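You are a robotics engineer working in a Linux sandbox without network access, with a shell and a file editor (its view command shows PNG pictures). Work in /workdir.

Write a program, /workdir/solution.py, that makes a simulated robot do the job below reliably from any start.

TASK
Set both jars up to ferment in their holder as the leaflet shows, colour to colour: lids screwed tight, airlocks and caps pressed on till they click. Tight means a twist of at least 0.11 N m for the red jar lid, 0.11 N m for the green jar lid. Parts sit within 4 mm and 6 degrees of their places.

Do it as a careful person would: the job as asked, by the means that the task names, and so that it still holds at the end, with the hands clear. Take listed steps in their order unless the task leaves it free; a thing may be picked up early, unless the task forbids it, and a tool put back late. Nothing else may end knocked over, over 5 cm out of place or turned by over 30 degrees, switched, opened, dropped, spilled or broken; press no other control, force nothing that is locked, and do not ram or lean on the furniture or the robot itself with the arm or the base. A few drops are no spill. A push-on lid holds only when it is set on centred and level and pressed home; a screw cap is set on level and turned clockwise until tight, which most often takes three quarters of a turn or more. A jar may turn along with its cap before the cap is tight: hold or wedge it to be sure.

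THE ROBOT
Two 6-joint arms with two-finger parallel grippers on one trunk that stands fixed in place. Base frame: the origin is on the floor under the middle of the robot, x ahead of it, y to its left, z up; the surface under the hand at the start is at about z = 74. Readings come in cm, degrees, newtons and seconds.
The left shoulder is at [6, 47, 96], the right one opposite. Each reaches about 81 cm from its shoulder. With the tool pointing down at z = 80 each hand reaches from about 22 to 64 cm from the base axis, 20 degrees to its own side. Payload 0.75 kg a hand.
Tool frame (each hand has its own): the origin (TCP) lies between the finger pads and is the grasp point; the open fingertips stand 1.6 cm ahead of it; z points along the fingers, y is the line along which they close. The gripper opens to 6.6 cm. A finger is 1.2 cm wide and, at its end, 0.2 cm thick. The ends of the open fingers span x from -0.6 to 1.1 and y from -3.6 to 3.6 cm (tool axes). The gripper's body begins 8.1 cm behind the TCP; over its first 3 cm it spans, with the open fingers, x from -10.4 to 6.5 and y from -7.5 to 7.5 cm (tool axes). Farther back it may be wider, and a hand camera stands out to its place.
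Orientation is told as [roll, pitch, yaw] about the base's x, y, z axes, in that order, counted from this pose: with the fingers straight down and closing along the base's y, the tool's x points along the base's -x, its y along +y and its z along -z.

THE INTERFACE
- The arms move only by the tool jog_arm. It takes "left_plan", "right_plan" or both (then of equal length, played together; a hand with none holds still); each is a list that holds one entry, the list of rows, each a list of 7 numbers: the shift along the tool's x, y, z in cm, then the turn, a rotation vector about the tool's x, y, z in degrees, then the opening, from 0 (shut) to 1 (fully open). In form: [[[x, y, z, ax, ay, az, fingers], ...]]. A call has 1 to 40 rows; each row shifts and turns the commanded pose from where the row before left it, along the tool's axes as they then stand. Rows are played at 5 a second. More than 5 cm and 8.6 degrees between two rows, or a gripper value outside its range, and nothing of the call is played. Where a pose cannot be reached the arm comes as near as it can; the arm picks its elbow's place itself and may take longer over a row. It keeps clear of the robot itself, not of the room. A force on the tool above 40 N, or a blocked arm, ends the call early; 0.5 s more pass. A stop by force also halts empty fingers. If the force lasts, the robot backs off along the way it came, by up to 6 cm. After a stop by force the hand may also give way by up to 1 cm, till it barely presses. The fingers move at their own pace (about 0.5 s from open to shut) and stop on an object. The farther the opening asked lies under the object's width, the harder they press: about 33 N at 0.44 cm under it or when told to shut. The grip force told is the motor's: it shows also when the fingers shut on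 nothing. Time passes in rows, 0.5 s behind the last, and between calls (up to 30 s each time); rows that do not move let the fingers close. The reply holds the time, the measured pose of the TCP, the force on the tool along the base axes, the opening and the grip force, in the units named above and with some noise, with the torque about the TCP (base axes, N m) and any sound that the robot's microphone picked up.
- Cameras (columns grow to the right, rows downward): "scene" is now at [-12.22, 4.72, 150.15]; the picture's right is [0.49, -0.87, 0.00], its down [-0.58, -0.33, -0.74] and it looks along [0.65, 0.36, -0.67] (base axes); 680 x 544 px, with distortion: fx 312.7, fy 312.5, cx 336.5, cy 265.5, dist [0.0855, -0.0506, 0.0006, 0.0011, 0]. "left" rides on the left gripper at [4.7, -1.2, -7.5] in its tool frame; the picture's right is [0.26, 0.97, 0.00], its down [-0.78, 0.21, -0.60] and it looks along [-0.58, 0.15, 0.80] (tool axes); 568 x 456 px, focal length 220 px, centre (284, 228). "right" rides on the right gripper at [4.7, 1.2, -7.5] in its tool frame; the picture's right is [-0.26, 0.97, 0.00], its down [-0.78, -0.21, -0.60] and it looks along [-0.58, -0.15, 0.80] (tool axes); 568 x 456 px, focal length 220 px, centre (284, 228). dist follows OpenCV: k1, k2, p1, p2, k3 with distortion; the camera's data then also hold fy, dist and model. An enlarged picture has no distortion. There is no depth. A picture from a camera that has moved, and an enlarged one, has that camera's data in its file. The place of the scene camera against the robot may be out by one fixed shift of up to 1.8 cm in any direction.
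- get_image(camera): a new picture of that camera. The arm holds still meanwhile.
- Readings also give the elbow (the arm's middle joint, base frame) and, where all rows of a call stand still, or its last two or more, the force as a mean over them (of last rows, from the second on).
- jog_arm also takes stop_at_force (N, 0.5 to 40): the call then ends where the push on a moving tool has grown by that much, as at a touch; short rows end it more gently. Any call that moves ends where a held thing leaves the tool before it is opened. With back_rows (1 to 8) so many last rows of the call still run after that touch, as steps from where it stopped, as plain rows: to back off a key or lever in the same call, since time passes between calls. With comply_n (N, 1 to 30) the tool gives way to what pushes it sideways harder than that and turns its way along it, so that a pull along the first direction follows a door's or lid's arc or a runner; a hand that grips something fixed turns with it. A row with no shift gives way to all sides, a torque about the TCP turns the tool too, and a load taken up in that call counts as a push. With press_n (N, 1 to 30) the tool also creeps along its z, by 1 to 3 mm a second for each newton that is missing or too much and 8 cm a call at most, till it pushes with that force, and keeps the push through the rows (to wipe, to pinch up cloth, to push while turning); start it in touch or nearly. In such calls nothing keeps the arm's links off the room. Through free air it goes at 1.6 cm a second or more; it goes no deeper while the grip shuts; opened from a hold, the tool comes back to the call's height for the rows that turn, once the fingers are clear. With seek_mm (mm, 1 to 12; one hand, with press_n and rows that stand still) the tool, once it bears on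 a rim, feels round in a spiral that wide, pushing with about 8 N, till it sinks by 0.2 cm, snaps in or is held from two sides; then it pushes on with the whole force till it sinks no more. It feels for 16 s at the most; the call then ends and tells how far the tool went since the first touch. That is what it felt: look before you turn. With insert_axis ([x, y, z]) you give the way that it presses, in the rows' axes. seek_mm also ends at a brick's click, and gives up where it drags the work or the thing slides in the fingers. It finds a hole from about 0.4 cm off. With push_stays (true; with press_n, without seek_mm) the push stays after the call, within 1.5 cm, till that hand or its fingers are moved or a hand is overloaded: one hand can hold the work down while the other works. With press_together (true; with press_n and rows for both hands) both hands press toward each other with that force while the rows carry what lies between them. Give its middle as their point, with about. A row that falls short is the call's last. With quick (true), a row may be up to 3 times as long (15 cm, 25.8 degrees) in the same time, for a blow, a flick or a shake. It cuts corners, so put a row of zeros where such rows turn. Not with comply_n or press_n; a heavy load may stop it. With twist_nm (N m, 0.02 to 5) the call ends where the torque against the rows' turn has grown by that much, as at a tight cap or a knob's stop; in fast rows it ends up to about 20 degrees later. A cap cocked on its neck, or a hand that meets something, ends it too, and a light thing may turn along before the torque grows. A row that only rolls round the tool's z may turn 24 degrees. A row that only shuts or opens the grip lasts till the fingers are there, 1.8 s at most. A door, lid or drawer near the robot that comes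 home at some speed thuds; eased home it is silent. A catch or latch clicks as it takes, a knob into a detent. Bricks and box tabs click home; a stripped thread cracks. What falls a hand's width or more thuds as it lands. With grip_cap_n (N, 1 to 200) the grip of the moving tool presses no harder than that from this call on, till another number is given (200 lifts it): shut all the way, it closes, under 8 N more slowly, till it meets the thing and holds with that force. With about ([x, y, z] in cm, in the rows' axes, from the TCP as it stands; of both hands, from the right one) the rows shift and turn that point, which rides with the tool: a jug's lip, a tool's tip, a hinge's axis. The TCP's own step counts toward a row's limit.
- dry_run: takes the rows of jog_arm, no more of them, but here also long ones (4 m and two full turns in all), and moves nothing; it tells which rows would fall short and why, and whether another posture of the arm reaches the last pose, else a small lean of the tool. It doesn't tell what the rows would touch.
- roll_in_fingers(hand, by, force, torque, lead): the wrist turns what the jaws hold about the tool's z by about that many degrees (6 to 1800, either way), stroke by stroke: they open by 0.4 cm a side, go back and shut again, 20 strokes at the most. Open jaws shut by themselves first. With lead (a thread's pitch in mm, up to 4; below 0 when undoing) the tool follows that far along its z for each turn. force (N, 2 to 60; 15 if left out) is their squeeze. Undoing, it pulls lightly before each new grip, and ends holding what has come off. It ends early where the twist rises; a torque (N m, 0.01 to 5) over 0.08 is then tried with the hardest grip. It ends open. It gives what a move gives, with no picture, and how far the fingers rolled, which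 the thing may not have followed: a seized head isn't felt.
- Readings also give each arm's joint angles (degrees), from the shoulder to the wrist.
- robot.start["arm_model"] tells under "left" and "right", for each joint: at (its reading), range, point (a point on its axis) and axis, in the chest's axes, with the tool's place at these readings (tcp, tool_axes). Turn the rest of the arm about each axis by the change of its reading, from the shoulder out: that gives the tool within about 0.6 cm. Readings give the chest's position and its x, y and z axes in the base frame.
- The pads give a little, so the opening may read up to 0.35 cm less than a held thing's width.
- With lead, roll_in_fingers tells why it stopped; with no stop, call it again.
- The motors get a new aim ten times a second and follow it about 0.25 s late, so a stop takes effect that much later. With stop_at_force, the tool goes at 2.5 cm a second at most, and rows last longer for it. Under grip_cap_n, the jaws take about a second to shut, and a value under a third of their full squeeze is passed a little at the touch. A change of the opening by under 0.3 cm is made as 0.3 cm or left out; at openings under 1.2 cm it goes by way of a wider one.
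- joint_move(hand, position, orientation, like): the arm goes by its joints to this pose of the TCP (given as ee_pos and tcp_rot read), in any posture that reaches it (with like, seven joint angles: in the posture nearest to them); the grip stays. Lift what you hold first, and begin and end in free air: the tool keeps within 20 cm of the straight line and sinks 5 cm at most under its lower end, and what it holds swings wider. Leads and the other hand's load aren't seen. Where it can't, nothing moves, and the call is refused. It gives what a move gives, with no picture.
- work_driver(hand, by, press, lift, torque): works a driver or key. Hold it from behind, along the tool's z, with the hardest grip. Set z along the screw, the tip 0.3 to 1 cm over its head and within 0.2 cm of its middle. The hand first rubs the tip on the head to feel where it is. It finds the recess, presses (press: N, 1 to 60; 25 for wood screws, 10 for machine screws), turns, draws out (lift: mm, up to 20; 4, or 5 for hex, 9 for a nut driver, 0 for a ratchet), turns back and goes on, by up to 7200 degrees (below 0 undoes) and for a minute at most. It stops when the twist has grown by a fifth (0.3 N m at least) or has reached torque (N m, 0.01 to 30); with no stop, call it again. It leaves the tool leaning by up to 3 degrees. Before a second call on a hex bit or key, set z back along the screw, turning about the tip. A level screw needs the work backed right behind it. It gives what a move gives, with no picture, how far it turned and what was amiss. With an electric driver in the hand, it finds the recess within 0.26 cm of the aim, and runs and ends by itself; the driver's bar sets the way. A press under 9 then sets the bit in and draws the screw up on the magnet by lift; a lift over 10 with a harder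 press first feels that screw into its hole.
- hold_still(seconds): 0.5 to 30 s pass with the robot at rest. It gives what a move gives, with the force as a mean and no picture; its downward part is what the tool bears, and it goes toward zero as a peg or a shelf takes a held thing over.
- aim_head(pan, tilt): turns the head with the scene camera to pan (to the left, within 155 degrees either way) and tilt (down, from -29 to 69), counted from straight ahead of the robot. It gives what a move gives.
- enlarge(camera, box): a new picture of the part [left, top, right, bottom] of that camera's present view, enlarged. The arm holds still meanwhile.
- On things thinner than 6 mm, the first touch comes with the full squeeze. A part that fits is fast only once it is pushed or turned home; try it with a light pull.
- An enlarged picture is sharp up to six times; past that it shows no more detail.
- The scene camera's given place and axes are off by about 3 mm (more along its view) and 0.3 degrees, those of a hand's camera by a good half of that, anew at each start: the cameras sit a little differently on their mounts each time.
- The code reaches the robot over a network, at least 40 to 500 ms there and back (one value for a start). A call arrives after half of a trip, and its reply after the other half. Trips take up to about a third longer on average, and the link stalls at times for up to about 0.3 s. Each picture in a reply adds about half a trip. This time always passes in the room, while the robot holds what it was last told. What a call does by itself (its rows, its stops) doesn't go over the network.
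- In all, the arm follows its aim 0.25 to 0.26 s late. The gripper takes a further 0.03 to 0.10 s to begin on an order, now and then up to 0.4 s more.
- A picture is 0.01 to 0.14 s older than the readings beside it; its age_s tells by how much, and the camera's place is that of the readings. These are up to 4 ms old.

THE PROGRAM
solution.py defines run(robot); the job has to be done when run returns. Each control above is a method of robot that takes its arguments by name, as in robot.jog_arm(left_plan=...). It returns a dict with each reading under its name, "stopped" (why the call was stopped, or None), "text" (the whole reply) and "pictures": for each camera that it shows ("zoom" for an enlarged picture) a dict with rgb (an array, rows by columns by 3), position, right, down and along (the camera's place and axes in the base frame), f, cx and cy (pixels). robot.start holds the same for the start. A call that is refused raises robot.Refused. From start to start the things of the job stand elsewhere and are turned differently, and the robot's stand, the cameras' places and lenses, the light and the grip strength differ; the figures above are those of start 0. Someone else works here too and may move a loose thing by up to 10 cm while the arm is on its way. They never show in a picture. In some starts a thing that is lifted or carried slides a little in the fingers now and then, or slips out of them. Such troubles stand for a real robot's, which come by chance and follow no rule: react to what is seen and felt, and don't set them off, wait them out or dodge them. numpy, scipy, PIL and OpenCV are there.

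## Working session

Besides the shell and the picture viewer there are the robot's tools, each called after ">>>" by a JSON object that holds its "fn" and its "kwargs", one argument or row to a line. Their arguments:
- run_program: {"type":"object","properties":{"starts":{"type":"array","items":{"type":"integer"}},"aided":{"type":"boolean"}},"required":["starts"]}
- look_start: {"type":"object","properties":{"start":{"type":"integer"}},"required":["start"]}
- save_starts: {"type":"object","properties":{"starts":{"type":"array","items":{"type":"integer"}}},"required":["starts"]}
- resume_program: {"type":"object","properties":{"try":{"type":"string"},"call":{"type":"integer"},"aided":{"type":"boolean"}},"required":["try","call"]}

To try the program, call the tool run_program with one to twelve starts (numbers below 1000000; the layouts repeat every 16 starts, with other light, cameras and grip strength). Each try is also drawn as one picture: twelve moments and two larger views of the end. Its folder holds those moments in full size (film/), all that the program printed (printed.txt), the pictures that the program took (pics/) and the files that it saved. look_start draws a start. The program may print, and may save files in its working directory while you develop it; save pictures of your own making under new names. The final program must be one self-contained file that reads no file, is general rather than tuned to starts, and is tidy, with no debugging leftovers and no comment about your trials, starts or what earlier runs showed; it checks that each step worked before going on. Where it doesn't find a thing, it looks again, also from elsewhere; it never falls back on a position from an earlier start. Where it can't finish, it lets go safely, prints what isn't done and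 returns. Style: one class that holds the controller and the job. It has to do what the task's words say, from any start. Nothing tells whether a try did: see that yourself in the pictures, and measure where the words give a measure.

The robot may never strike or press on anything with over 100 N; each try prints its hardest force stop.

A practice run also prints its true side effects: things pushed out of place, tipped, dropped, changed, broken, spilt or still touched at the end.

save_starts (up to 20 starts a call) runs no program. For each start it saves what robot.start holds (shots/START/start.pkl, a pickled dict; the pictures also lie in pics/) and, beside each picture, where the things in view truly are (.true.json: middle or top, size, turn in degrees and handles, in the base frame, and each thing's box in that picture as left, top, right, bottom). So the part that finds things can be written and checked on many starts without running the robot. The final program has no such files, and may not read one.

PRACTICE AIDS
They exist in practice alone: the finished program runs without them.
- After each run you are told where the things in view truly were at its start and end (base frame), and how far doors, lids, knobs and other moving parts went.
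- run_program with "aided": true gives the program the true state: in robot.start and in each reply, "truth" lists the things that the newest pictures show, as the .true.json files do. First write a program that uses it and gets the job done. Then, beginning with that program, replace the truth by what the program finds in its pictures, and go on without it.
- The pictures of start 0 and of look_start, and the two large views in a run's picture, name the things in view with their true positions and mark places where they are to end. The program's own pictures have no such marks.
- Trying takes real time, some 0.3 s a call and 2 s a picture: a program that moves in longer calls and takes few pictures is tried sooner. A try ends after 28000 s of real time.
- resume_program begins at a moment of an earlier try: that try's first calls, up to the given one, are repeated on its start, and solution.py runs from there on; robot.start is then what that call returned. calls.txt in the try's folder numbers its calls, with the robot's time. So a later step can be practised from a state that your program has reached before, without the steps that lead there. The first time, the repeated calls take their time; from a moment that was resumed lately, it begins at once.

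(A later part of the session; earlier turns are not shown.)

```bash
cd /workdir && wc -l dev/src/* && cat dev/src/d_plan.py
```

```text
  116 dev/src/a_geometry.py
  345 dev/src/b_vision.py
  245 dev/src/c_survey.py
  421 dev/src/d_plan.py
   83 dev/src/e_calib.py
  721 dev/src/f_job.py
 1931 total
# ---------------------------------------------------------------- grasps, clearance and routes

# level: where the pads take the part; floor: how low the fingertips may reach on it; width: the opening then;
# slack, release: how much wider the fingers open to take it and to let go of it; base: the kind of thing whose
# mouth takes it; gap: how far above that mouth its foot is lined up; play: how far aside it still goes in; and how
# far below the mouth its foot is when the hand has lowered it (reach) and in the end (seated).
PARTS = {
    "jar": Record(level=7.0, floor=0.0, width=5.83, slack=0.8, release=0.8,
                  base="holder", gap=2.3, play=0.2, reach=2.2, seated=2.2),
    "weight": Record(level=2.35, floor=1.5, width=1.35, slack=2.2, release=0.8,
                     base="jar", gap=2.2, play=0.17, reach=2.85, seated=3.27),
    "lid": Record(level=0.9, floor=0.1, width=5.64, slack=1.0, release=1.0,
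                  base="jar", gap=2.8, play=0.11, reach=0.66, seated=1.27),
    "airlock": Record(level=3.6, floor=0.0, width=3.07, slack=1.3, release=1.5,
                      base="lid", gap=1.5, play=0.1, reach=1.0, seated=1.52),
    "float": Record(level=2.7, floor=2.1, width=1.8, slack=1.6, release=1.0,
                    base="airlock", gap=1.8, play=0.2, reach=1.55, seated=4.05),
    "cap": Record(level=0.7, floor=0.1, width=3.87, slack=1.5, release=1.5,
                  base="airlock", gap=2.0, play=0.1, reach=0.65, seated=0.8),
}
# Where the pads take a part that has fallen over, and the slants from which a flat part falls upright.
FALLEN_LEVELS = {"jar": 5.5, "weight": 0.6, "lid": 0.8, "float": 2.4, "cap": 0.4}
SLANTS = [0, 25, 40, 55]
FULL_OPENING = 6.6
MOST_HEAVE = 11.15
JAR_CARRY = TABLE + 12.6
BENDS = [(0, 0, 0)] + [width * np.array(shape) for width in (-4, 4, -8, 8, -12, -16)
                       for shape in ((1, 0.7, 0.3), (0.3, 0.7, 1), (1, 1, 1))]
PLATE = Record(front=17.0, top=83.3)
PARKED = {"left": np.array([28.0, 52.0, 110.0]), "right": np.array([28.0, -48.0, 110.0])}


def weight_of(held):
    return 3.3 if held and held.kind == "jar" else 0.0


def box_points(low, high):
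    grid = np.stack(np.meshgrid(*[np.linspace(a, b, int((b - a) / 2.4) + 2) for a, b in zip(low, high)]), -1)
    grid = grid.reshape(-1, 3)
    return grid[((grid == low) | (grid == high)).any(1)]


# In the tool's frame: the finger rail, the motor, the bracket opposite the hand camera, and the hand camera.
HAND_BODY = np.vstack([box_points((-3, -7.5, -11), (2.5, 7.5, -8.1)), box_points((-3, -3.5, -23), (3, 3.5, -13)),
                       box_points((-10.4, -2.3, -13), (-4.5, 2.3, -8.1)), box_points((4, -2.3, -9.5), (6.5, 2.3, -7))])


def finger_points(opening, side):
    back = np.array([0, 0.8, 1.6, 2.6, 3.6, 4.6, 5.6, 7.0, 8.5])
    half, thick = np.minimum(0.6 + 0.23 * back, 2.0), np.minimum(0.2 + 0.5 * back, 3.2)
    return np.vstack([np.c_[0.25 + edge * half, side * (opening / 2 + outer * thick), 1.6 - back]
                      for edge in (-1, 1) for outer in (0, 1)])


def pose_of(arm, q):
    """Where the tool truly is at these joint readings."""
    p, R, _ = forward(arm.name, q + arm.errors[:6])
    return p + arm.errors[6:9], R


def joints_for(arm, p, R):
    return inverse(arm.name, p - arm.errors[6:9], R) - arm.errors[:6]


def hand_camera(arm, q):
    p, R = pose_of(arm, q)
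    return Record(eye=p + R @ (arm.lens.eye + arm.errors[9:12]), f=arm.lens.f, centre=arm.lens.centre,
                  axes=arm.lens.axes @ (R @ rotation(*arm.errors[12:])).T, size=arm.lens.size)


def make_hold(thing, tilt, level=None, overlap=1.0, slack=None):
    """A way to hold a thing: the fingers' angle to its axis, their opening, and the thing in the tool's frame."""
    part, R = PARTS[thing.kind], tool_axes(0, tilt).T
    level, width = level or part.level, part.width
    if has_fallen(thing):
        level, width = FALLEN_LEVELS[thing.kind], 2 * radius(thing) - 0.15
        overlap = np.clip(point_on(thing, level)[2] - TABLE - 0.5, 0.3, overlap)
    elif not is_lying(thing):
        depth = level - part.floor - 0.7 * np.sin(np.radians(tilt))
        overlap = np.clip(depth / np.cos(np.radians(tilt)), 0.2, overlap)
    return Record(tilt=tilt, width=width, opening=min(width + (slack or part.slack), FULL_OPENING),
                  held=make_thing(thing.kind, thing.colour, [0.25, 0, 1.6 - overlap] - level * R[:, 2], R))


def actual_hold(arm):
    """The arm's hold, with the thing as it truly sits in the fingers."""
    return Record(**{**vars(arm.hold), "held": arm.held})


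def grasp_pose(hold, thing, turn):
    """The tool pose that has the held thing where thing is; turn is the tool's angle round that thing's axis."""
    axis, tilt = thing.R[:, 2], hold.tilt - np.copysign(pitch_of(thing), hold.tilt)
    if is_lying(thing):
        R = rotation(*axis * turn) @ tool_axes(bearing(axis) + 180 * (hold.tilt < 0), tilt)
    else:
        R = tool_axes(turn, tilt)
    R = swing(R @ hold.held.R[:, 2], axis) @ R
    return thing.p - R @ hold.held.p, R


def aim_at(grasp, thing):
    p, R = grasp_pose(grasp.hold, thing, grasp.turn)
    return p + grasp.aside * R[:, 1], R


def mouth_of(base, colour):
    if base.kind == "holder":
        return point_on(base, height(base)) + BLOCKS["holder"].pitch * base.R[:, 0] * (1 if colour == "green" else -1)
    return point_on(base, height(base))


def mouth_level(kind):
    """The height of the mouth that takes this kind of part."""
    base = Record(kind=PARTS[kind].base)
    return height(base) + (TABLE if base.kind == "holder" else mouth_level(base.kind) - PARTS[base.kind].seated)


def stack_up_to(holder, colour, last):
    """The parts of a colour, up to the given kind, as they are to stand in the holder."""
    things = {"holder": holder}
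    for kind in list(PARTS)[:list(PARTS).index(last) + 1]:
        things[kind] = make_thing(kind, colour, mouth_of(things[PARTS[kind].base], colour) - PARTS[kind].seated * UP)
    return list(things.values())[1:]


def with_things(world, things):
    return Record(**{**vars(world), "things": things})


def without(world, part):
    return with_things(world, [thing for thing in world.things if thing is not part])


def stand_off(kind, R):
    """The way from a grasp back to where the hand camera has the thing well in view."""
    return (7.5 if kind == "jar" else 5.5) * R @ unit(unit(R[2] * [1, 0, 1]) - [-0.53, 0, 0.85])


def distance(gaps):
    """Distance to a convex body from the distances to its faces."""
    return np.min(np.linalg.norm(np.maximum(gaps, 0), axis=0) + np.minimum(np.max(gaps, axis=0), 0), initial=20.0)


def room_to(world, points, ignore=()):
    """How far the points keep from everything that stands on the table."""
    rooms = [20.0]
    for thing in world.things:
        if not any(thing is other for other in ignore):
            local = (points - middle(thing)) @ thing.R
            if thing.kind in BLOCKS:
                sides = (abs(local[:, :2]) - BLOCKS[thing.kind].size[:2]).T
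            else:
                sides = [span(local) - radius(thing)]
            rooms.append(distance([*sides, abs(local[:, 2]) - height(thing) / 2]))
    for leaflet in world.leaflets:
        x, y, z = ((points - leaflet.foot) @ leaflet.R).T
        face = z * np.sin(np.radians(LEAFLET.lean)) - x * np.cos(np.radians(LEAFLET.lean))
        rooms.append(distance([face, abs(y) - leaflet.half, z - LEAFLET.height, x - LEAFLET.depth]))
    low = points[points[:, 2] < TABLE + 8]
    if len(low):
        near = ((world.clutter > low.min(0) - 3) & (world.clutter < low.max(0) + 3))[:, :2].all(1)
        offsets = low[:, None] - world.clutter[near]
        rooms.append(distance([span(offsets) - 0.4, offsets[..., 2]]))
    return min(rooms)


def clearance(arm, world, q, opening, touching=(), held=None):
    """Room to spare around the hand at these joints; its fingers and load may touch the listed things."""
    p, R = pose_of(arm, q)
    read_p, read_R, _ = forward(arm.name, q)
    body = HAND_BODY @ R.T + p
    tips = np.vstack([finger_points(opening, -1), finger_points(opening, 1)])
    if held:
        tips = np.vstack([tips] + [circle(radius(held), z, 10)[0] @ held.R.T + held.p for z in (0, height(held))])
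    x, _, z = np.vstack([body - arm.errors[6:9], HAND_BODY @ read_R.T + read_p]).T
    tips = tips @ R.T + p
    return min(room_to(world, tips, touching) - 0.25, room_to(world, body) - 0.7, 0.6 + 8 * (tips[:, 2].min() - TABLE),
               body[:, 2].min() - TABLE - 0.7, distance([x - PLATE.front, z - PLATE.top]) - 0.8,
               span(body - SHOULDER[arm.name]).min() - 10, *[np.linalg.norm(q - balk) / 4 - 1.5 for balk in arm.balks])


def strain(arm, world, hold, pose, shifts, touching):
    """How awkward a pose and its neighbours are, from tight room and joints near their ends; inf if unusable."""
    path = [joints_for(arm, pose[0] + shift, pose[1]) for shift in shifts]
    margin = min(map(joint_margin, path))
    if margin < 0 or np.ptp(path, axis=0).max() > 45:
        return np.inf
    room = min(clearance(arm, world, q, hold.opening, touching) for q in path)
    if room < -0.4:
        return np.inf
    wrist = (path[0][3] / 110) ** 2 + (path[0][5] / 160) ** 2
    return 3 * max(0, 1 - room) ** 2 + 30 * max(0, -room) + 2 * max(0, 1 - margin / 14) ** 2 + wrist


def plan_grasp(arm, world, thing, hold):
    """The easiest way to take a thing from the table, or to set it there, in this hold.

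    A lying thing rolls to the middle as the fingers shut, so they may come down a little aside.
    """
    if is_lying(thing):
        choices = sorted(((turn / 20) ** 2 + 8 * aside ** 2, turn, aside)
                         for turn in (0, -14, 14, -28, 28, -38, 38) for aside in (0, -0.3, 0.3, -0.6, 0.6))
    else:
        choices = [(0.0, bearing(thing.p - SHOULDER[arm.name]) + offset, 0.0) for offset in range(-140, 141, 14)]
    best = Record(cost=np.inf, hold=hold)
    for cost, turn, aside in choices:
        if cost < best.cost:
            p, R = grasp_pose(hold, thing, turn)
            cost += strain(arm, world, hold, (p + aside * R[:, 1], R), [0, stand_off(thing.kind, R), 3 * UP], [thing])
            best = cheapest([best, Record(cost=cost, arm=arm, hold=hold, turn=turn, aside=aside)])
    return best


def cheapest(options):
    return min(options, key=lambda option: option.cost, default=Record(cost=np.inf))


def plan_seating(arm, world, hold, mouth, touching):
    """The easiest turn at which to bring a part into its mouth; for a lid, with the arc to screw it through.

    A nearly straight arm can hardly steer the part, and its shoulder can hardly lift a jar.
    """
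    kind, offsets = hold.held.kind, np.arange(-70, 71, 10)
    sink = PARTS[kind].reach if kind == "float" else PARTS[kind].seated
    turns = bearing(mouth - SHOULDER[arm.name]) + offsets
    poses = [grasp_pose(hold, make_thing(kind, None, mouth), turn) for turn in turns]
    costs = [strain(arm, world, hold, pose, [0, PARTS[kind].gap * UP, -sink * UP], touching) for pose in poses]
    for k, pose in enumerate(poses):
        q = joints_for(arm, *pose)
        heave = loads(arm.name, q, weight_of(hold.held))[0] / MOST_HEAVE
        costs[k] += (offsets[k] / 50) ** 2 + (max(70 - q[2], 0) / 15) ** 2 + (18 * max(heave - 0.95, 0)) ** 2
    best = int(np.argmin(costs))
    plan = Record(cost=costs[best], hold=hold, turn=turns[best])
    if kind == "lid" and plan.cost < np.inf:
        usable = [strain(arm, world, hold, pose, [0, -sink * UP], touching) < 5 for pose in poses] + [False]
        first = last = best
        while usable[first - 1] and first > best - 5:
            first -= 1
        while usable[last + 1] and last < best + 5:
            last += 1
        plan.arc = turns[last], turns[first]
        plan.cost += 20 / (last - first) if last - first >= 3 else np.inf
    return plan


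def plan_seatings(arm, world, part, mouth, stack, tried=()):
    """Seatings at the tilts that let the hand camera see both the part and its mouth, the easiest first."""
    tilts = {50: 1.5, 55: 0.3, 60: 0.0, 65: 0.3, 70: 1.5, 75: 4.0} if part.kind == "airlock" else {
        15: 3.0, 20: 0.7, 25: 0.0, 30: 0.2, 35: 0.8, 40: 1.8, 45: 4.0}
    plans = [plan_seating(arm, world, make_hold(part, tilt), mouth, stack + [part]) for tilt in tilts]
    for plan in plans:
        plan.cost += tilts[plan.hold.tilt] + 2 * tried.count(plan.hold.tilt)
    return sorted([plan for plan in plans if plan.cost < np.inf], key=lambda plan: plan.cost)


def plan_direct(arm, seatings, world, part):
    """The best pair of a grasp and one of the seatings that goes with it."""
    grasps = [plan_grasp(arm, world, part, seating.hold) for seating in seatings]
    return cheapest([Record(cost=grasp.cost + seating.cost, grasp=grasp, seating=seating)
                     for grasp, seating in zip(grasps, seatings)])


def ferry_grasps(arms, world, part):
    """The easiest few ways for either arm to take a part that only has to be set down again."""
    if is_lying(part):
        holds = [make_hold(part, side * tilt, level, 0.45, 1.0)
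                 for side in (1, -1) for tilt in (42, 55, 70, 90, 110, 125, 138) for level in (4.0, 5.8)]
    else:
        holds = [make_hold(part, tilt) for tilt in (0, 12, 25, 35, 42, 48)]
    grasps = [plan_grasp(arm, world, part, hold) for arm in arms.values() for hold in holds]
    for grasp in grasps:
        grasp.cost += ((abs(grasp.hold.tilt) - 90 * is_lying(part)) / 35) ** 2
    return sorted([grasp for grasp in grasps if grasp.cost < np.inf], key=lambda grasp: grasp.cost)[:4]


def free_places(world, part, pitch):
    """Ways to lay the part down at this pitch among the other things, the roomiest and handiest first."""
    ground = cv2.convexHull(np.array([p[:2] for p in world.ground], np.float32))
    size, places = max(radius(part), min(height(part) / 2, 3.5) * (pitch > 0)), []
    for place in np.array([(x, y, TABLE) for x in range(28, 62, 3) for y in range(-12, 46, 3)], float):
        room = room_to(world, place + np.outer([0.5, 4], UP), [part]) - size
        inside = cv2.pointPolygonTest(ground, tuple(place[:2]), True)
        if room > 1.2 and inside > 0.5:
            distance_off = abs(span(place - SHOULDER["left"]) - 47)
            places.append((distance_off / 6 - min(room, 4.5) - min(inside, 4) / 2, tuple(place)))
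    spots = [[spot for spot in all_round(part.kind, part.colour, place, pitch, 30)
              if room_to(world, surroundings(spot, 0), [part]) > 0.8] for _, place in sorted(places)]
    return list(filter(None, spots))


def release_pose(hold):
    """The pitch and the height at which to let go of what is held so, and what that costs.

    The part is to come as near to its usual pose as the table lets the hand turn it.
    """
    part = hold.held
    pitches = SLANTS if 2 * radius(part) > height(part) else SHAPES[part.kind].pitches[:2]
    for pitch in pitches:
        p, R = grasp_pose(hold, resting(part.kind, part.colour, TABLE_MIDDLE, pitch), 0)
        lift = max(0.0, TABLE + 1 - (HAND_BODY @ R.T + p)[:, 2].min())
        if lift < 0.3:
            break
    return Record(pitch=pitch, lift=lift, cost=(pitch - pitches[0]) / 10 + 2 * lift)


def plan_release(arm, world, hold):
    """A way to set down what is held so, and the spot for it."""
    pose, options = release_pose(hold), []
    for spots in free_places(world, hold.held, pose.pitch)[:40]:
        for spot in [moved(spot, pose.lift * UP) for spot in spots]:
            release = plan_grasp(arm, world, spot, hold)
            options.append(Record(cost=release.cost, release=release, spot=spot))
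        if sum(option.cost < 6 for option in options) > 3:
            break
    return cheapest(options)


def righting_grasps(arms, world, part):
    """The ways to take a fallen part so that it can be set down upright, or more nearly so; the easiest first."""
    tilts = round(pitch_of(part)) - np.array([12, 22, 30, 36, 42, 48])
    holds = [make_hold(part, side * tilt) for side in (1, -1) for tilt in tilts]
    grasps = [plan_grasp(arm, world, part, hold) for arm in arms for hold in holds]
    for grasp in grasps:
        grasp.cost += release_pose(grasp.hold).cost
    return sorted([grasp for grasp in grasps if grasp.cost < np.inf], key=lambda grasp: grasp.cost)


def plan_righting(arms, world, part):
    """Plans to set a fallen part upright; failing that, to lay it where and as that will be easy."""
    best = Record(cost=np.inf)
    for count, grasp in enumerate(righting_grasps(arms.values(), world, part)):
        if count < 4 or best.cost == np.inf:
            plan = plan_release(grasp.arm, without(world, part), grasp.hold)
            plan.grasp, plan.cost = grasp, plan.cost + grasp.cost
            best = cheapest([best, plan])
    if best.cost == np.inf or best.grasp.cost > 8 and is_lying(part):
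        detour = plan_ferry(world, part, ferry_grasps(arms, world, part),
                            lambda rest, spot: cheapest(righting_grasps([arms["left"]], rest, spot)))
        best = detour if detour.cost < best.cost - 6 else best
    return best


def plan_ferry(world, part, grasps, onward):
    """Plans to move a part, by one of the grasps, to a spot from which onward(world, spot) finds an easy way on."""
    rest, best, tried = without(world, part), Record(cost=np.inf), 0
    pitch = min(SHAPES[part.kind].pitches, key=lambda pitch: abs(pitch - pitch_of(part)))
    for spots in free_places(world, part, pitch) if grasps else []:
        if min(span(spots[0].p - SHOULDER[grasp.arm.name]) for grasp in grasps) > 68:
            continue
        for spot in spots:
            later = onward(rest, spot).cost
            for grasp in grasps:
                if later + grasp.cost < best.cost:
                    release = plan_grasp(grasp.arm, rest, spot, grasp.hold)
                    cost = later + grasp.cost + release.cost
                    best = cheapest([best, Record(cost=cost, grasp=grasp, release=release, spot=spot)])
        tried += best.cost < np.inf
        if tried >= 6:
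            break
    return best


def raised(arm, q, level):
    """Joints that have the tool as at q but up at level, drawn in as far as the arm's reach asks."""
    p, R = pose_of(arm, q)
    if p[2] >= level:
        return q
    inward = -heading(q[0])
    for pull in np.arange(0, 25, 1.0):
        high = joints_for(arm, np.r_[p[:2], level] + pull * inward, R)
        if high[2] > JOINT_LOW[2]:
            break
    if high[4] < JOINT_LOW[4] or abs(high - q)[[3, 5]].max() > 70:
        high = q - [0, np.degrees((level - p[2]) / span(p - SHOULDER[arm.name])), 0, 0, 0, 0]
    return high


def between(a, b, count):
    return [a + (b - a) * share for share in np.arange(1, count + 1) / count]


def stations(corners):
    """Joint angles at short steps along a way, without its two ends."""
    return [q for a, b in zip(corners, corners[1:]) for q in between(a, b, int(abs(b - a).max() / 4) + 2)][:-1]


def upright_crossings(arm, world, up, down):
    """Ways across, direct or bent, that keep a held jar upright and at its height; those clear of other jars first."""
    levels, ways = between(pose_of(arm, up)[0][2], pose_of(arm, down)[0][2], 4), []
    for bend in BENDS:
        way = []
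        for q, level, outward in zip(between(up, down, 4), levels, bend):
            p, R = pose_of(arm, q)
            bent = joints_for(arm, np.r_[p[:2], level] + outward * heading(q[0]), swing(R @ arm.held.R[:, 2], UP) @ R)
            heavy = outward > 0 and loads(arm.name, bent, weight_of(arm.held))[0] > 0.95 * MOST_HEAVE
            way.append(q if heavy or joint_margin(bent) < 0 or abs(bent - q).max() > 50 else bent)
        ways.append([up, *way, down])

    def berth(way):
        track = np.array([pose_of(arm, q)[0] for q in stations(way)])
        return min([9.5] + [span(track - thing.p).min() for thing in world.things if thing.kind == "jar"])

    return sorted(ways, key=berth, reverse=True)


def plan_route(arm, world, start, goal, touching, room, floor):
    """The lowest way up, across (above floor) and down, as joint angles, that keeps the hand and its load clear."""
    lowest, options = min(pose_of(arm, q)[0][2] for q in (start, goal)), []
    full = arm.held and arm.held.kind == "jar" and not is_lying(moved(arm.held, *pose_of(arm, goal)))
    for level in np.arange(np.clip(lowest, max(floor, JAR_CARRY if full else 0), 113), 114, 1.5 if full else 3):
        up, down = raised(arm, start, level), raised(arm, goal, level)
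        for across in upright_crossings(arm, world, up, down) if full else [[up, down]]:
            spare = min([clearance(arm, world, q, arm.opening, touching, arm.held)
                         for q in stations([start, up]) + stations([down, goal])]
                        + [clearance(arm, world, q, arm.opening, (), arm.held) - room for q in stations(across)])
            if spare >= 0:
                return [start, *across, goal]
            options.append((spare - level / 200, [start, *across, goal]))
    return max(options, key=lambda option: option[0])[1]
```

```bash
cd /workdir && cat dev/x7.py; echo ------; cat dev/build.py
```

```text
# test: jar held with another overlap; the run ends at the first trouble or once the jar is in
OVERLAP = 2.4
_make_hold = make_hold
def make_hold(thing, tilt, level=None, overlap=1.0, slack=None):
    return _make_hold(thing, tilt, level, OVERLAP if thing.kind == 'jar' and not has_fallen(thing) else overlap, slack)
def once(self, kind, colour):
    if kind == 'jar' and not hasattr(self, 'over'):
        self.over = True
        self.step = Record(kind=kind, colour=colour, seating=None, nudge=0.0, slant=0.0, tried=[], attempts=0)
        for _ in range(3):
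            try:
                if self.troubled: self.survey(); self.troubled = False
                self.install(); break
            except RuntimeError as e:
                print('Trouble', e, self.reading['left_ee_pos']); self.robot.hold_still(seconds=3); self.free_hands(); self.troubled = True
                if 'left the tool' in str(e) or 'slid' in str(e): break
    return False
Fermenter.accomplish = once
Fermenter.stand_clear = lambda self: self.park(self.left)
------
# usage: build.py final | build.py [RUN CALL] [-x extra.py]
import sys,glob,pickle,base64,zlib,re
src=''.join(open(f).read() for f in sorted(glob.glob('/workdir/dev/src/*.py')))
a=sys.argv[1:]
if a[:1]==['final']:
    src=re.sub(r'\n *note\(.*\)(?=\n)','',src)
else:
    src+=open('/workdir/dev/debug.py').read()
    if '-x' in a: src+=open(a[a.index('-x')+1]).read(); a=a[:a.index('-x')]
    if a:
        L=pickle.load(open(f'/workdir/runs/{a[0]}/log.pkl','rb')); S=[d for d in L if d['type']=='state']
        print([(d['n'],)+d['step'] for d in S])
        d=[d for d in S if d['n']==int(a[1])][0]
        src+=f"\nSTATE=({d['n']},{base64.b64encode(zlib.compress(d['state']))!r})\n"
open('/workdir/solution.py','w').write(src); compile(src,'solution.py','exec')
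```

```bash
cd /workdir && cat dev/src/f_job.py | head -380
```

```text
# ---------------------------------------------------------------- the controller and the job

TIGHT = 0.11
WAIST_PLAY = 0.2
RUN_UP = np.array([0.4, 1.0, 1.5])
NUDGES = [0.0, 0.0, -0.07, 0.07, 0.0, -0.13, 0.13]
CLICKING = ("airlock", "cap")
FINGERTIP = np.array([0.85, 0.0, 1.6])
RIM_OPENING = 2.8
ATTEMPTS = 8


class Fermenter:
    """Drives the arms through the leaflet's steps; a step that goes wrong raises RuntimeError and is tried anew."""

    def __init__(self, robot):
        self.robot, self.reading = robot, robot.start
        self.troubles = RuntimeError, ValueError, cv2.error, robot.Refused
        self.arms = {name: Record(name=name, aim=None, command=None, side=1, bias=np.zeros((2, 6)), balks=[],
                                  opening=FULL_OPENING, held=None, hold=None,
                                  lens=None, gains=None, errors=np.zeros(15), sightings=[]) for name in SHOULDER}
        self.left = self.arms["left"]
        self.world, self.holder, self.loose, self.stacks = None, None, [], {colour: [] for colour in FILLING}
        self.step, self.done, self.clicked, self.troubled = None, [], False, True

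    # ---- moving

    def take_over(self, arm):
        """Makes the arm's command the pose in which it stands."""
        arm.aim = self.joints(arm)
        arm.command = p, R = forward(arm.name, arm.aim)[:2]
        if arm.lens is None:
            arm.lens = camera_of(self.robot.start["pictures"][arm.name])
            arm.lens.eye, arm.lens.axes = (arm.lens.eye - p) @ R, arm.lens.axes @ R
        with suppress(self.robot.Refused):
            self.reading = self.robot.joint_move(hand=arm.name, position=self.reading[arm.name + "_ee_pos"],
                                                 orientation=self.reading[arm.name + "_tcp_rot"])

    def joints(self, arm):
        R = Rotation.from_euler("xyz", self.reading[arm.name + "_tcp_rot"], degrees=True).as_matrix() @ TOOL_DOWN
        return inverse(arm.name, np.array(self.reading[arm.name + "_ee_pos"]), R)

    def pose(self, arm):
        return pose_of(arm, self.joints(arm))

    def command(self, arm, aims):
        """Plays rows that take the arm's command through these joint angles."""
        rows, grip = [], 0.0 if arm.held else arm.opening / FULL_OPENING
        for aim in aims:
            step = step_to(arm, aim)
            for q in between(arm.aim, aim, int(max(np.linalg.norm(step[:3]) / 4.5, np.linalg.norm(step[3:]) / 8)) + 1):
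                (p, R), row = arm.command, np.round(step_to(arm, q), 2)
                arm.aim, arm.command = q, (p + R @ row[:3], R @ rotation(*row[3:]))
                rows.append([*row.tolist(), grip])
        for first in range(0, len(rows), 40):
            self.reading = self.robot.jog_arm(**{arm.name + "_plan": [rows[first:first + 40]]})
            self.clicked |= "snap" in self.reading["text"] or "click" in self.reading["text"]
            short = [told for name, told in self.reading.items() if "out of reach" in name]
            if short:
                arm.balks.append(self.joints(arm))
            if short or self.reading["stopped"]:
                reason = self.reading["stopped"] or short[0]
                self.take_over(arm)
                raise RuntimeError(f"the {arm.name} arm was stopped: {reason}")
        if arm.held and not self.grips(arm):
            raise RuntimeError(f"the {name_of(arm.held)} is not between the fingers")

    def grips(self, arm):
        return abs(self.reading[arm.name + "_opening"] - arm.hold.width) < 0.5

    def move(self, arm, path, push=0.0, learn=0.0):
        """Takes the joints along the path, allowing for their friction and for a downward push of the tool.

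        With learn, that share of the error at the end goes into the model of the friction.
        """
        start = last = self.joints(arm)
        push -= weight_of(arm.held)
        way, aims = np.zeros(6), []
        for q in path:
            turning = abs(q - last) > 0.04
            way, last = np.where(turning, np.sign(q - last), way), np.where(turning, q, last)
            aims += [at - lag(arm, at, way) + yielding(arm, at, push) for at in ([q] if aims else [start, q])]
        self.command(arm, aims + aims[-1:])
        reached = self.joints(arm)
        error = np.clip(reached - path[-1], -0.6, 0.6) * ((reached - start) * way > 0.3)
        arm.bias += learn * error * [way > 0, way < 0]

    def slide(self, arm, p, R, step=1.0, **options):
        """Moves the tool along a straight line."""
        p0, R0 = self.pose(arm)
        turn = rotvec(R @ R0.T)
        shares = between(0, 1, int(max(np.linalg.norm(p - p0) / step, np.linalg.norm(turn) / 4)) + 1)
        self.move(arm, [joints_for(arm, p0 + (p - p0) * s, rotation(*turn * s) @ R0) for s in shares], **options)

    def shift(self, arm, offset, **options):
        p, R = self.pose(arm)
        self.slide(arm, p + offset, R, **options)

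    def creep(self, arm, offset):
        """Shifts the tool a little, as nearly by offset as can be done without turning shoulder or elbow back.

        The arm follows small shifts smoothly but small turns only in jerks, and a joint that turns back sticks.
        """
        p, R, _ = forward(arm.name, arm.aim)
        J = wrist_motion(arm.name, arm.aim)
        waist, _, elbow = np.linalg.solve(J, offset)
        if waist * arm.side < -0.05:
            arm.side, waist = -arm.side, waist / 2 - WAIST_PLAY * arm.side
        elbow = np.clip(elbow, 0.0, offset[2] / J[2, 2])
        shift = J @ [arm.side * max(waist * arm.side, 0.0), (offset[2] - J[2, 2] * elbow) / J[2, 1], elbow]
        self.command(arm, [inverse(arm.name, p + share * shift, R) for share in (0.5, 1, 1)])

    def swing_through(self, arm, corners):
        """Moves from corner to corner by the joints, easing in and out."""
        path = []
        for a, b in zip(corners, corners[1:]):
            if abs(b - a).max() > 0.1:
                count = int(np.linalg.norm((b - a) * [1, 1, 1, 0.4, 0.5, 0.4]) / (2.5 if arm.held else 3.5)) + 2
                path += [a + (b - a) * np.sin(angle) ** 2 for angle in between(0, np.pi / 2, count)]
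        self.move(arm, path + corners[-1:], learn=0.3)

    def travel(self, arm, goal, touching=()):
        """Moves round what is on the map; after a trouble, high enough for a jar that may stand anywhere."""
        room = 1.5 if arm.held else 3.5
        floor = (TABLE + 16 + (arm.held is not None and height(arm.held))) * self.troubled
        self.swing_through(arm, plan_route(arm, self.world, self.joints(arm), goal, touching, room, floor))

    def park(self, arm):
        start, place = self.joints(arm), PARKED[arm.name]
        goal = inverse(arm.name, place, tool_axes(bearing(place - SHOULDER[arm.name]), 25 * (arm.held is not None)))
        if abs(goal - start).max() < 3:
            return
        if self.world:
            self.travel(arm, goal)
        else:
            self.swing_through(arm, [start, start - [0, 6, 0, 0, 0, 0], goal])

    def set_fingers(self, arm, opening):
        arm.held, arm.opening = None, opening
        self.command(arm, [arm.aim])

    # ---- seeing

    def table_picture(self):
        """The mosaic of the table from the head camera, the arms being out of its way."""
        for arm in self.arms.values():
            self.park(arm)
        self.reading = self.robot.aim_head(pan=15, tilt=50)
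        camera = camera_of(self.robot.get_image(camera="scene")["pictures"]["scene"])
        replies = [self.robot.enlarge(camera="scene", box=box) for box in tile_boxes(camera)]
        return mosaic([camera_of(reply["pictures"]["zoom"]) for reply in replies])

    def survey(self):
        """Maps the table: the holder with what is in it, the loose parts, and what else is in the way."""
        absent = sum(self.stacks.values(), [arm.held for arm in self.arms.values() if arm.held])
        wanted = [(kind, own_colour(kind, colour)) for kind in PARTS for colour in FILLING]
        for thing in absent:
            wanted.remove((thing.kind, thing.colour))
        table = read_table(self.table_picture(), wanted, self.loose, self.world, self.stacked)
        self.loose = [thing for thing in table.things if thing.kind in PARTS]
        self.holder, self.stacks = table.holder, self.stacked(table.holder)
        table.things = sum(self.stacks.values(), [table.holder] + table.things)
        self.world = table
        note("loose", [name_of(thing) for thing in self.loose])

    def stacked(self, holder):
        """The parts that are in place, as they stand if the holder is here."""
        return {colour: [moved(thing, (mouth_of(holder, colour) - stack[0].p) * [1, 1, 0]) for thing in stack]
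                for colour, stack in self.stacks.items()}

    def forget(self, part):
        """Takes a part off the map."""
        for things in (self.world.things, self.loose, *self.stacks.values()):
            things[:] = [thing for thing in things if thing is not part]

    def look(self, arm, points=None):
        """A view from the hand camera, enlarged round the points, with the fingers taken out."""
        self.reading = self.robot.hold_still(seconds=0.5)
        q = self.joints(arm)
        camera = hand_camera(arm, q)
        box = [0, 0, *map(int, camera.size)] if points is None else frame_round(camera, points)
        picture = self.robot.enlarge(camera=arm.name, box=box)["pictures"]["zoom"]
        told = camera_of(picture)
        camera.f, camera.centre, camera.size, camera.q = told.f, told.centre, told.size, q
        view = make_view(camera, picture["rgb"], white_balance(picture["rgb"]) if arm.gains is None else arm.gains)
        p, R = pose_of(arm, q)
        fingers = [hull_mask(view, finger_points(self.reading[arm.name + "_opening"], side) @ R.T + p, int(view.f / 40))
                   for side in (-1, 1)]
        grey = np.ptp(view.image, axis=2) < 14 + 0.12 * view.image.max(2)
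        dark = cv2.morphologyEx(((view.image.max(2) < 85) & grey).astype(np.uint8), cv2.MORPH_OPEN, np.ones((3, 3)))
        hide(view, cv2.dilate(dark * (fingers[0] | fingers[1]), np.ones((7, 7))) > 0)
        return view

    def calibrate(self, arm):
        """Learns how far the arm truly is from its readings, by looking at the mapped things from all sides."""
        gains = []
        for q in viewpoints(arm, self.world, np.array([middle(thing) for thing in self.world.things]), 8):
            self.travel(arm, q)
            view = self.look(arm)
            gains.append(white_balance(view.rgb))
            near = [thing for thing in self.world.things
                    if np.linalg.norm(thing.p - view.eye) < 45 and in_frame(view, middle(thing)[None], 0)[0]]
            doubt = 1 / (1 + len(arm.sightings)) ** 0.7
            spread = doubt * np.array([1.5, 1.5, 1.5, 4, 4, 4])
            result = fit(view, near, spread, view.eye, tries=[int(9000 * doubt)] * 2)
            if result.quality > 0.5:
                points = np.vstack([outline(thing, view.eye)[0][::6] for thing in near])
                seen = (points - view.eye) @ result.turn.T + view.eye + result.shift
                arm.sightings.append((view.q, points[shows(view, seen)], project(view, seen[shows(view, seen)])))
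                arm.errors = solve_errors(arm)
        arm.gains = np.median(gains, axis=0)
        if len(arm.sightings) < 4:
            arm.errors, arm.sightings = np.zeros(15), []
            raise RuntimeError(f"the {arm.name} hand's camera does not see what the head saw")

    def use(self, arm):
        """Makes an arm ready for work, the other being out of its way."""
        for other in self.arms.values():
            if other is not arm:
                self.park(other)
        if not arm.sightings:
            self.calibrate(arm)

    def scout(self, kind, colour):
        """Looks all over the table, with one hand camera after the other, for a part that the head does not see."""
        places = np.array([(x, y, TABLE) for x in range(26, 70, 10) for y in range(-20, 56, 10)])
        for arm in self.arms.values():
            self.use(arm)
            for q in viewpoints(arm, self.world, places, 8):
                self.travel(arm, q)
                view = self.look(arm)
                result = spot_from_hand(view, self.world, kind, colour)
                if result.quality > 0.62:
                    self.loose.append(result.thing)
                    self.world.things.append(result.thing)
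                    return [result.thing]
        raise RuntimeError(f"no {name_of(Record(kind=kind, colour=colour))} is to be seen")

    def find(self, arm, thing):
        """Looks closely at a thing that should rest in view and puts its place right; returns the correction."""
        view = self.look(arm, surroundings(thing, 1.5))
        result = fit(view, [thing], np.array([0.5, 0.5, 0.15, 0, 0, 4 * is_lying(thing)]), middle(thing))
        if result.quality < 0.55:
            self.forget(thing)
            raise RuntimeError(f"the {name_of(thing)} is not where it was")
        thing.p, thing.R = result.thing.p, result.thing.R
        return np.linalg.norm(result.shift)

    def inspect(self, part):
        """Looks at a part from several sides, to tell which way up it has come to rest."""
        arm, views = self.arms["left" if part.p[1] > 0 else "right"], []
        self.use(arm)
        for q in viewpoints(arm, self.world, middle(part)[None], 3):
            self.travel(arm, q)
            views.append(self.look(arm, surroundings(part, 2.5)))
        if views:
            result = find_pose(views, part)
            note("pose", "q%.2f" % result.quality, "pitch %.0f" % pitch_of(result.thing), middle(result.thing))
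            if result.quality < 0.62:
                self.forget(part)
                self.world.mirages.append(part)
                raise RuntimeError(f"the {name_of(part)} is not where it seemed to be")
            part.p, part.R = result.thing.p, result.thing.R

    def regard(self, arm):
        """Looks whether the held part has slid in the fingers, and notes how it sits now; returns how far it slid."""
        view = self.look(arm, surroundings(moved(arm.held, *self.pose(arm)), 3))
        p, R = pose_of(arm, view.q)
        held = moved(arm.held, p, R)
        result = fit_held(view, held, p, R)
        slide = np.linalg.norm(result.thing.p - held.p)
        if result.quality < 0.6 or slide < 0.4:
            return 0.0
        arm.held = moved(result.thing, -p @ R, R.T)
        return slide

    def measure(self, close=False):
        """Finds, in one picture, how the held part sits in the fingers and where the mouth for it is.

        From close above, the part hides most of the mouth, and the picture mainly tells its place to the side.
        """
        arm, base = self.left, self.base()
        held = moved(arm.held, *self.pose(arm))
        rim = self.mouth() + circle(radius(base) + 0.8 if base.kind in SHAPES else 5.5, -0.8 - 2 * close, 12)[0]
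        view = self.look(arm, np.vstack([surroundings(held, 0.6), rim]))
        p, R = pose_of(arm, view.q)
        result = fit_held(view, moved(arm.held, p, R), p, R)
        if result.quality < 0.45:
            raise RuntimeError(f"the {name_of(held)} does not sit in the fingers as it should")
        arm.held = moved(result.thing, -p @ R, R.T)
        hide(view, silhouette(view, result.thing, 4))
        ray = self.mouth() - view.eye
        start = ray * (mouth_level(held.kind) - self.mouth()[2]) / ray[2] * (not close)
        spread = [0.02, 0.15, 0.02, 0, 0, 0] if close else [0.4, 0.4, 0.13, 0.5, 0.5, base.kind == "holder"]
        result = fit(view, [moved(base, start)], np.array(spread), self.mouth() + start, bearing(R[:, 1]) - 90)
        if result.quality > 0.48:
            for thing in self.stack() or [base]:
                thing.p = thing.p + start + result.shift
        elif not close:
            raise RuntimeError(f"the {name_of(base)} is not where it was")

    def check(self):
        """Makes sure that the part put in last is there; returns it as seen."""
        part = self.stack()[-1]
        view = self.look(self.left, surroundings(part, 2.5))
        result = fit(view, [part], np.array([0.3, 0.3, 0.3, 3, 3, 0]), middle(part))
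        if result.quality < (0.37 if part.kind == "float" else 0.55) or result.shift[2] > 0.8:
            self.forget(part)
            raise RuntimeError(f"the {name_of(part)} is not in its place")
        return result.thing

    # ---- the step in hand

    def stack(self):
        return self.stacks[self.step.colour]

    def base(self):
        """The thing whose mouth takes the part."""
        return next(thing for thing in [self.holder] + self.stack() if thing.kind == PARTS[self.step.kind].base)

    def mouth(self):
        return mouth_of(self.base(), self.step.colour)

    def miss(self):
        """The way from the held part's foot sideways to the line that it is to come down, and up to the mouth."""
        p, R = self.pose(self.left)
        way = self.mouth() + self.step.nudge - p - R @ self.left.held.p
        return way + self.step.slant * max(-way[2], 0)

    def depth(self):
        return self.miss()[2]

    def is_in(self):
        return any(thing.kind == self.step.kind for thing in self.stack())

    def is_lost(self):
        """Whether the map lacks a part such as the step needs."""
        colour = own_colour(self.step.kind, self.step.colour)
        return sum((t.kind, t.colour) == (self.step.kind, colour) for t in self.world.things) < (1 if colour else 2)

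    def enter(self):
        """Maps the step's part as being in its place."""
        kind, colour = self.step.kind, self.step.colour
        part = make_thing(kind, own_colour(kind, colour), self.mouth() - PARTS[kind].seated * UP)
        self.stack().append(part)
        self.world.things.append(part)
        self.step.turned, self.step.twists, self.step.tight = 0.0, [], False
        return part

    # ---- fetching

    def take_hold(self, part, grasp):
        arm = grasp.arm
        self.set_fingers(arm, grasp.hold.opening)
        p, R = aim_at(grasp, part)
        back = stand_off(part.kind, R)
        self.travel(arm, joints_for(arm, p + back, R))
        if self.find(arm, part) > 0.6:
            self.slide(arm, aim_at(grasp, part)[0] + back, R)
            self.find(arm, part)
        p, R = aim_at(grasp, part)
        self.slide(arm, p + 0.3 * back, R, learn=0.5)
        self.slide(arm, p, R, step=0.4, learn=0.3)
        note("grasp error", self.pose(arm)[0] - p, "force", self.reading[arm.name + "_ft_force"])
        p, R = self.pose(arm)
        arm.held, arm.hold = moved(part, -p @ R, R.T), grasp.hold
        arm.held.p[1] = 0.0
        self.command(arm, [arm.aim])
        note("width", self.reading[arm.name + "_opening"])

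    def pick(self, part, grasp):
        """Lifts a part off the table; a jar that slides through the fingers is put back before it falls."""
        arm = grasp.arm
        self.use(arm)
        self.take_hold(part, grasp)
        self.forget(part)
        self.draw_in(arm, part)
        self.shift(arm, 3 * UP)
        if part.kind == "jar" and not has_fallen(part) and self.regard(arm) > 1.5:
            self.put_down(Record(release=grasp, spot=part))
```

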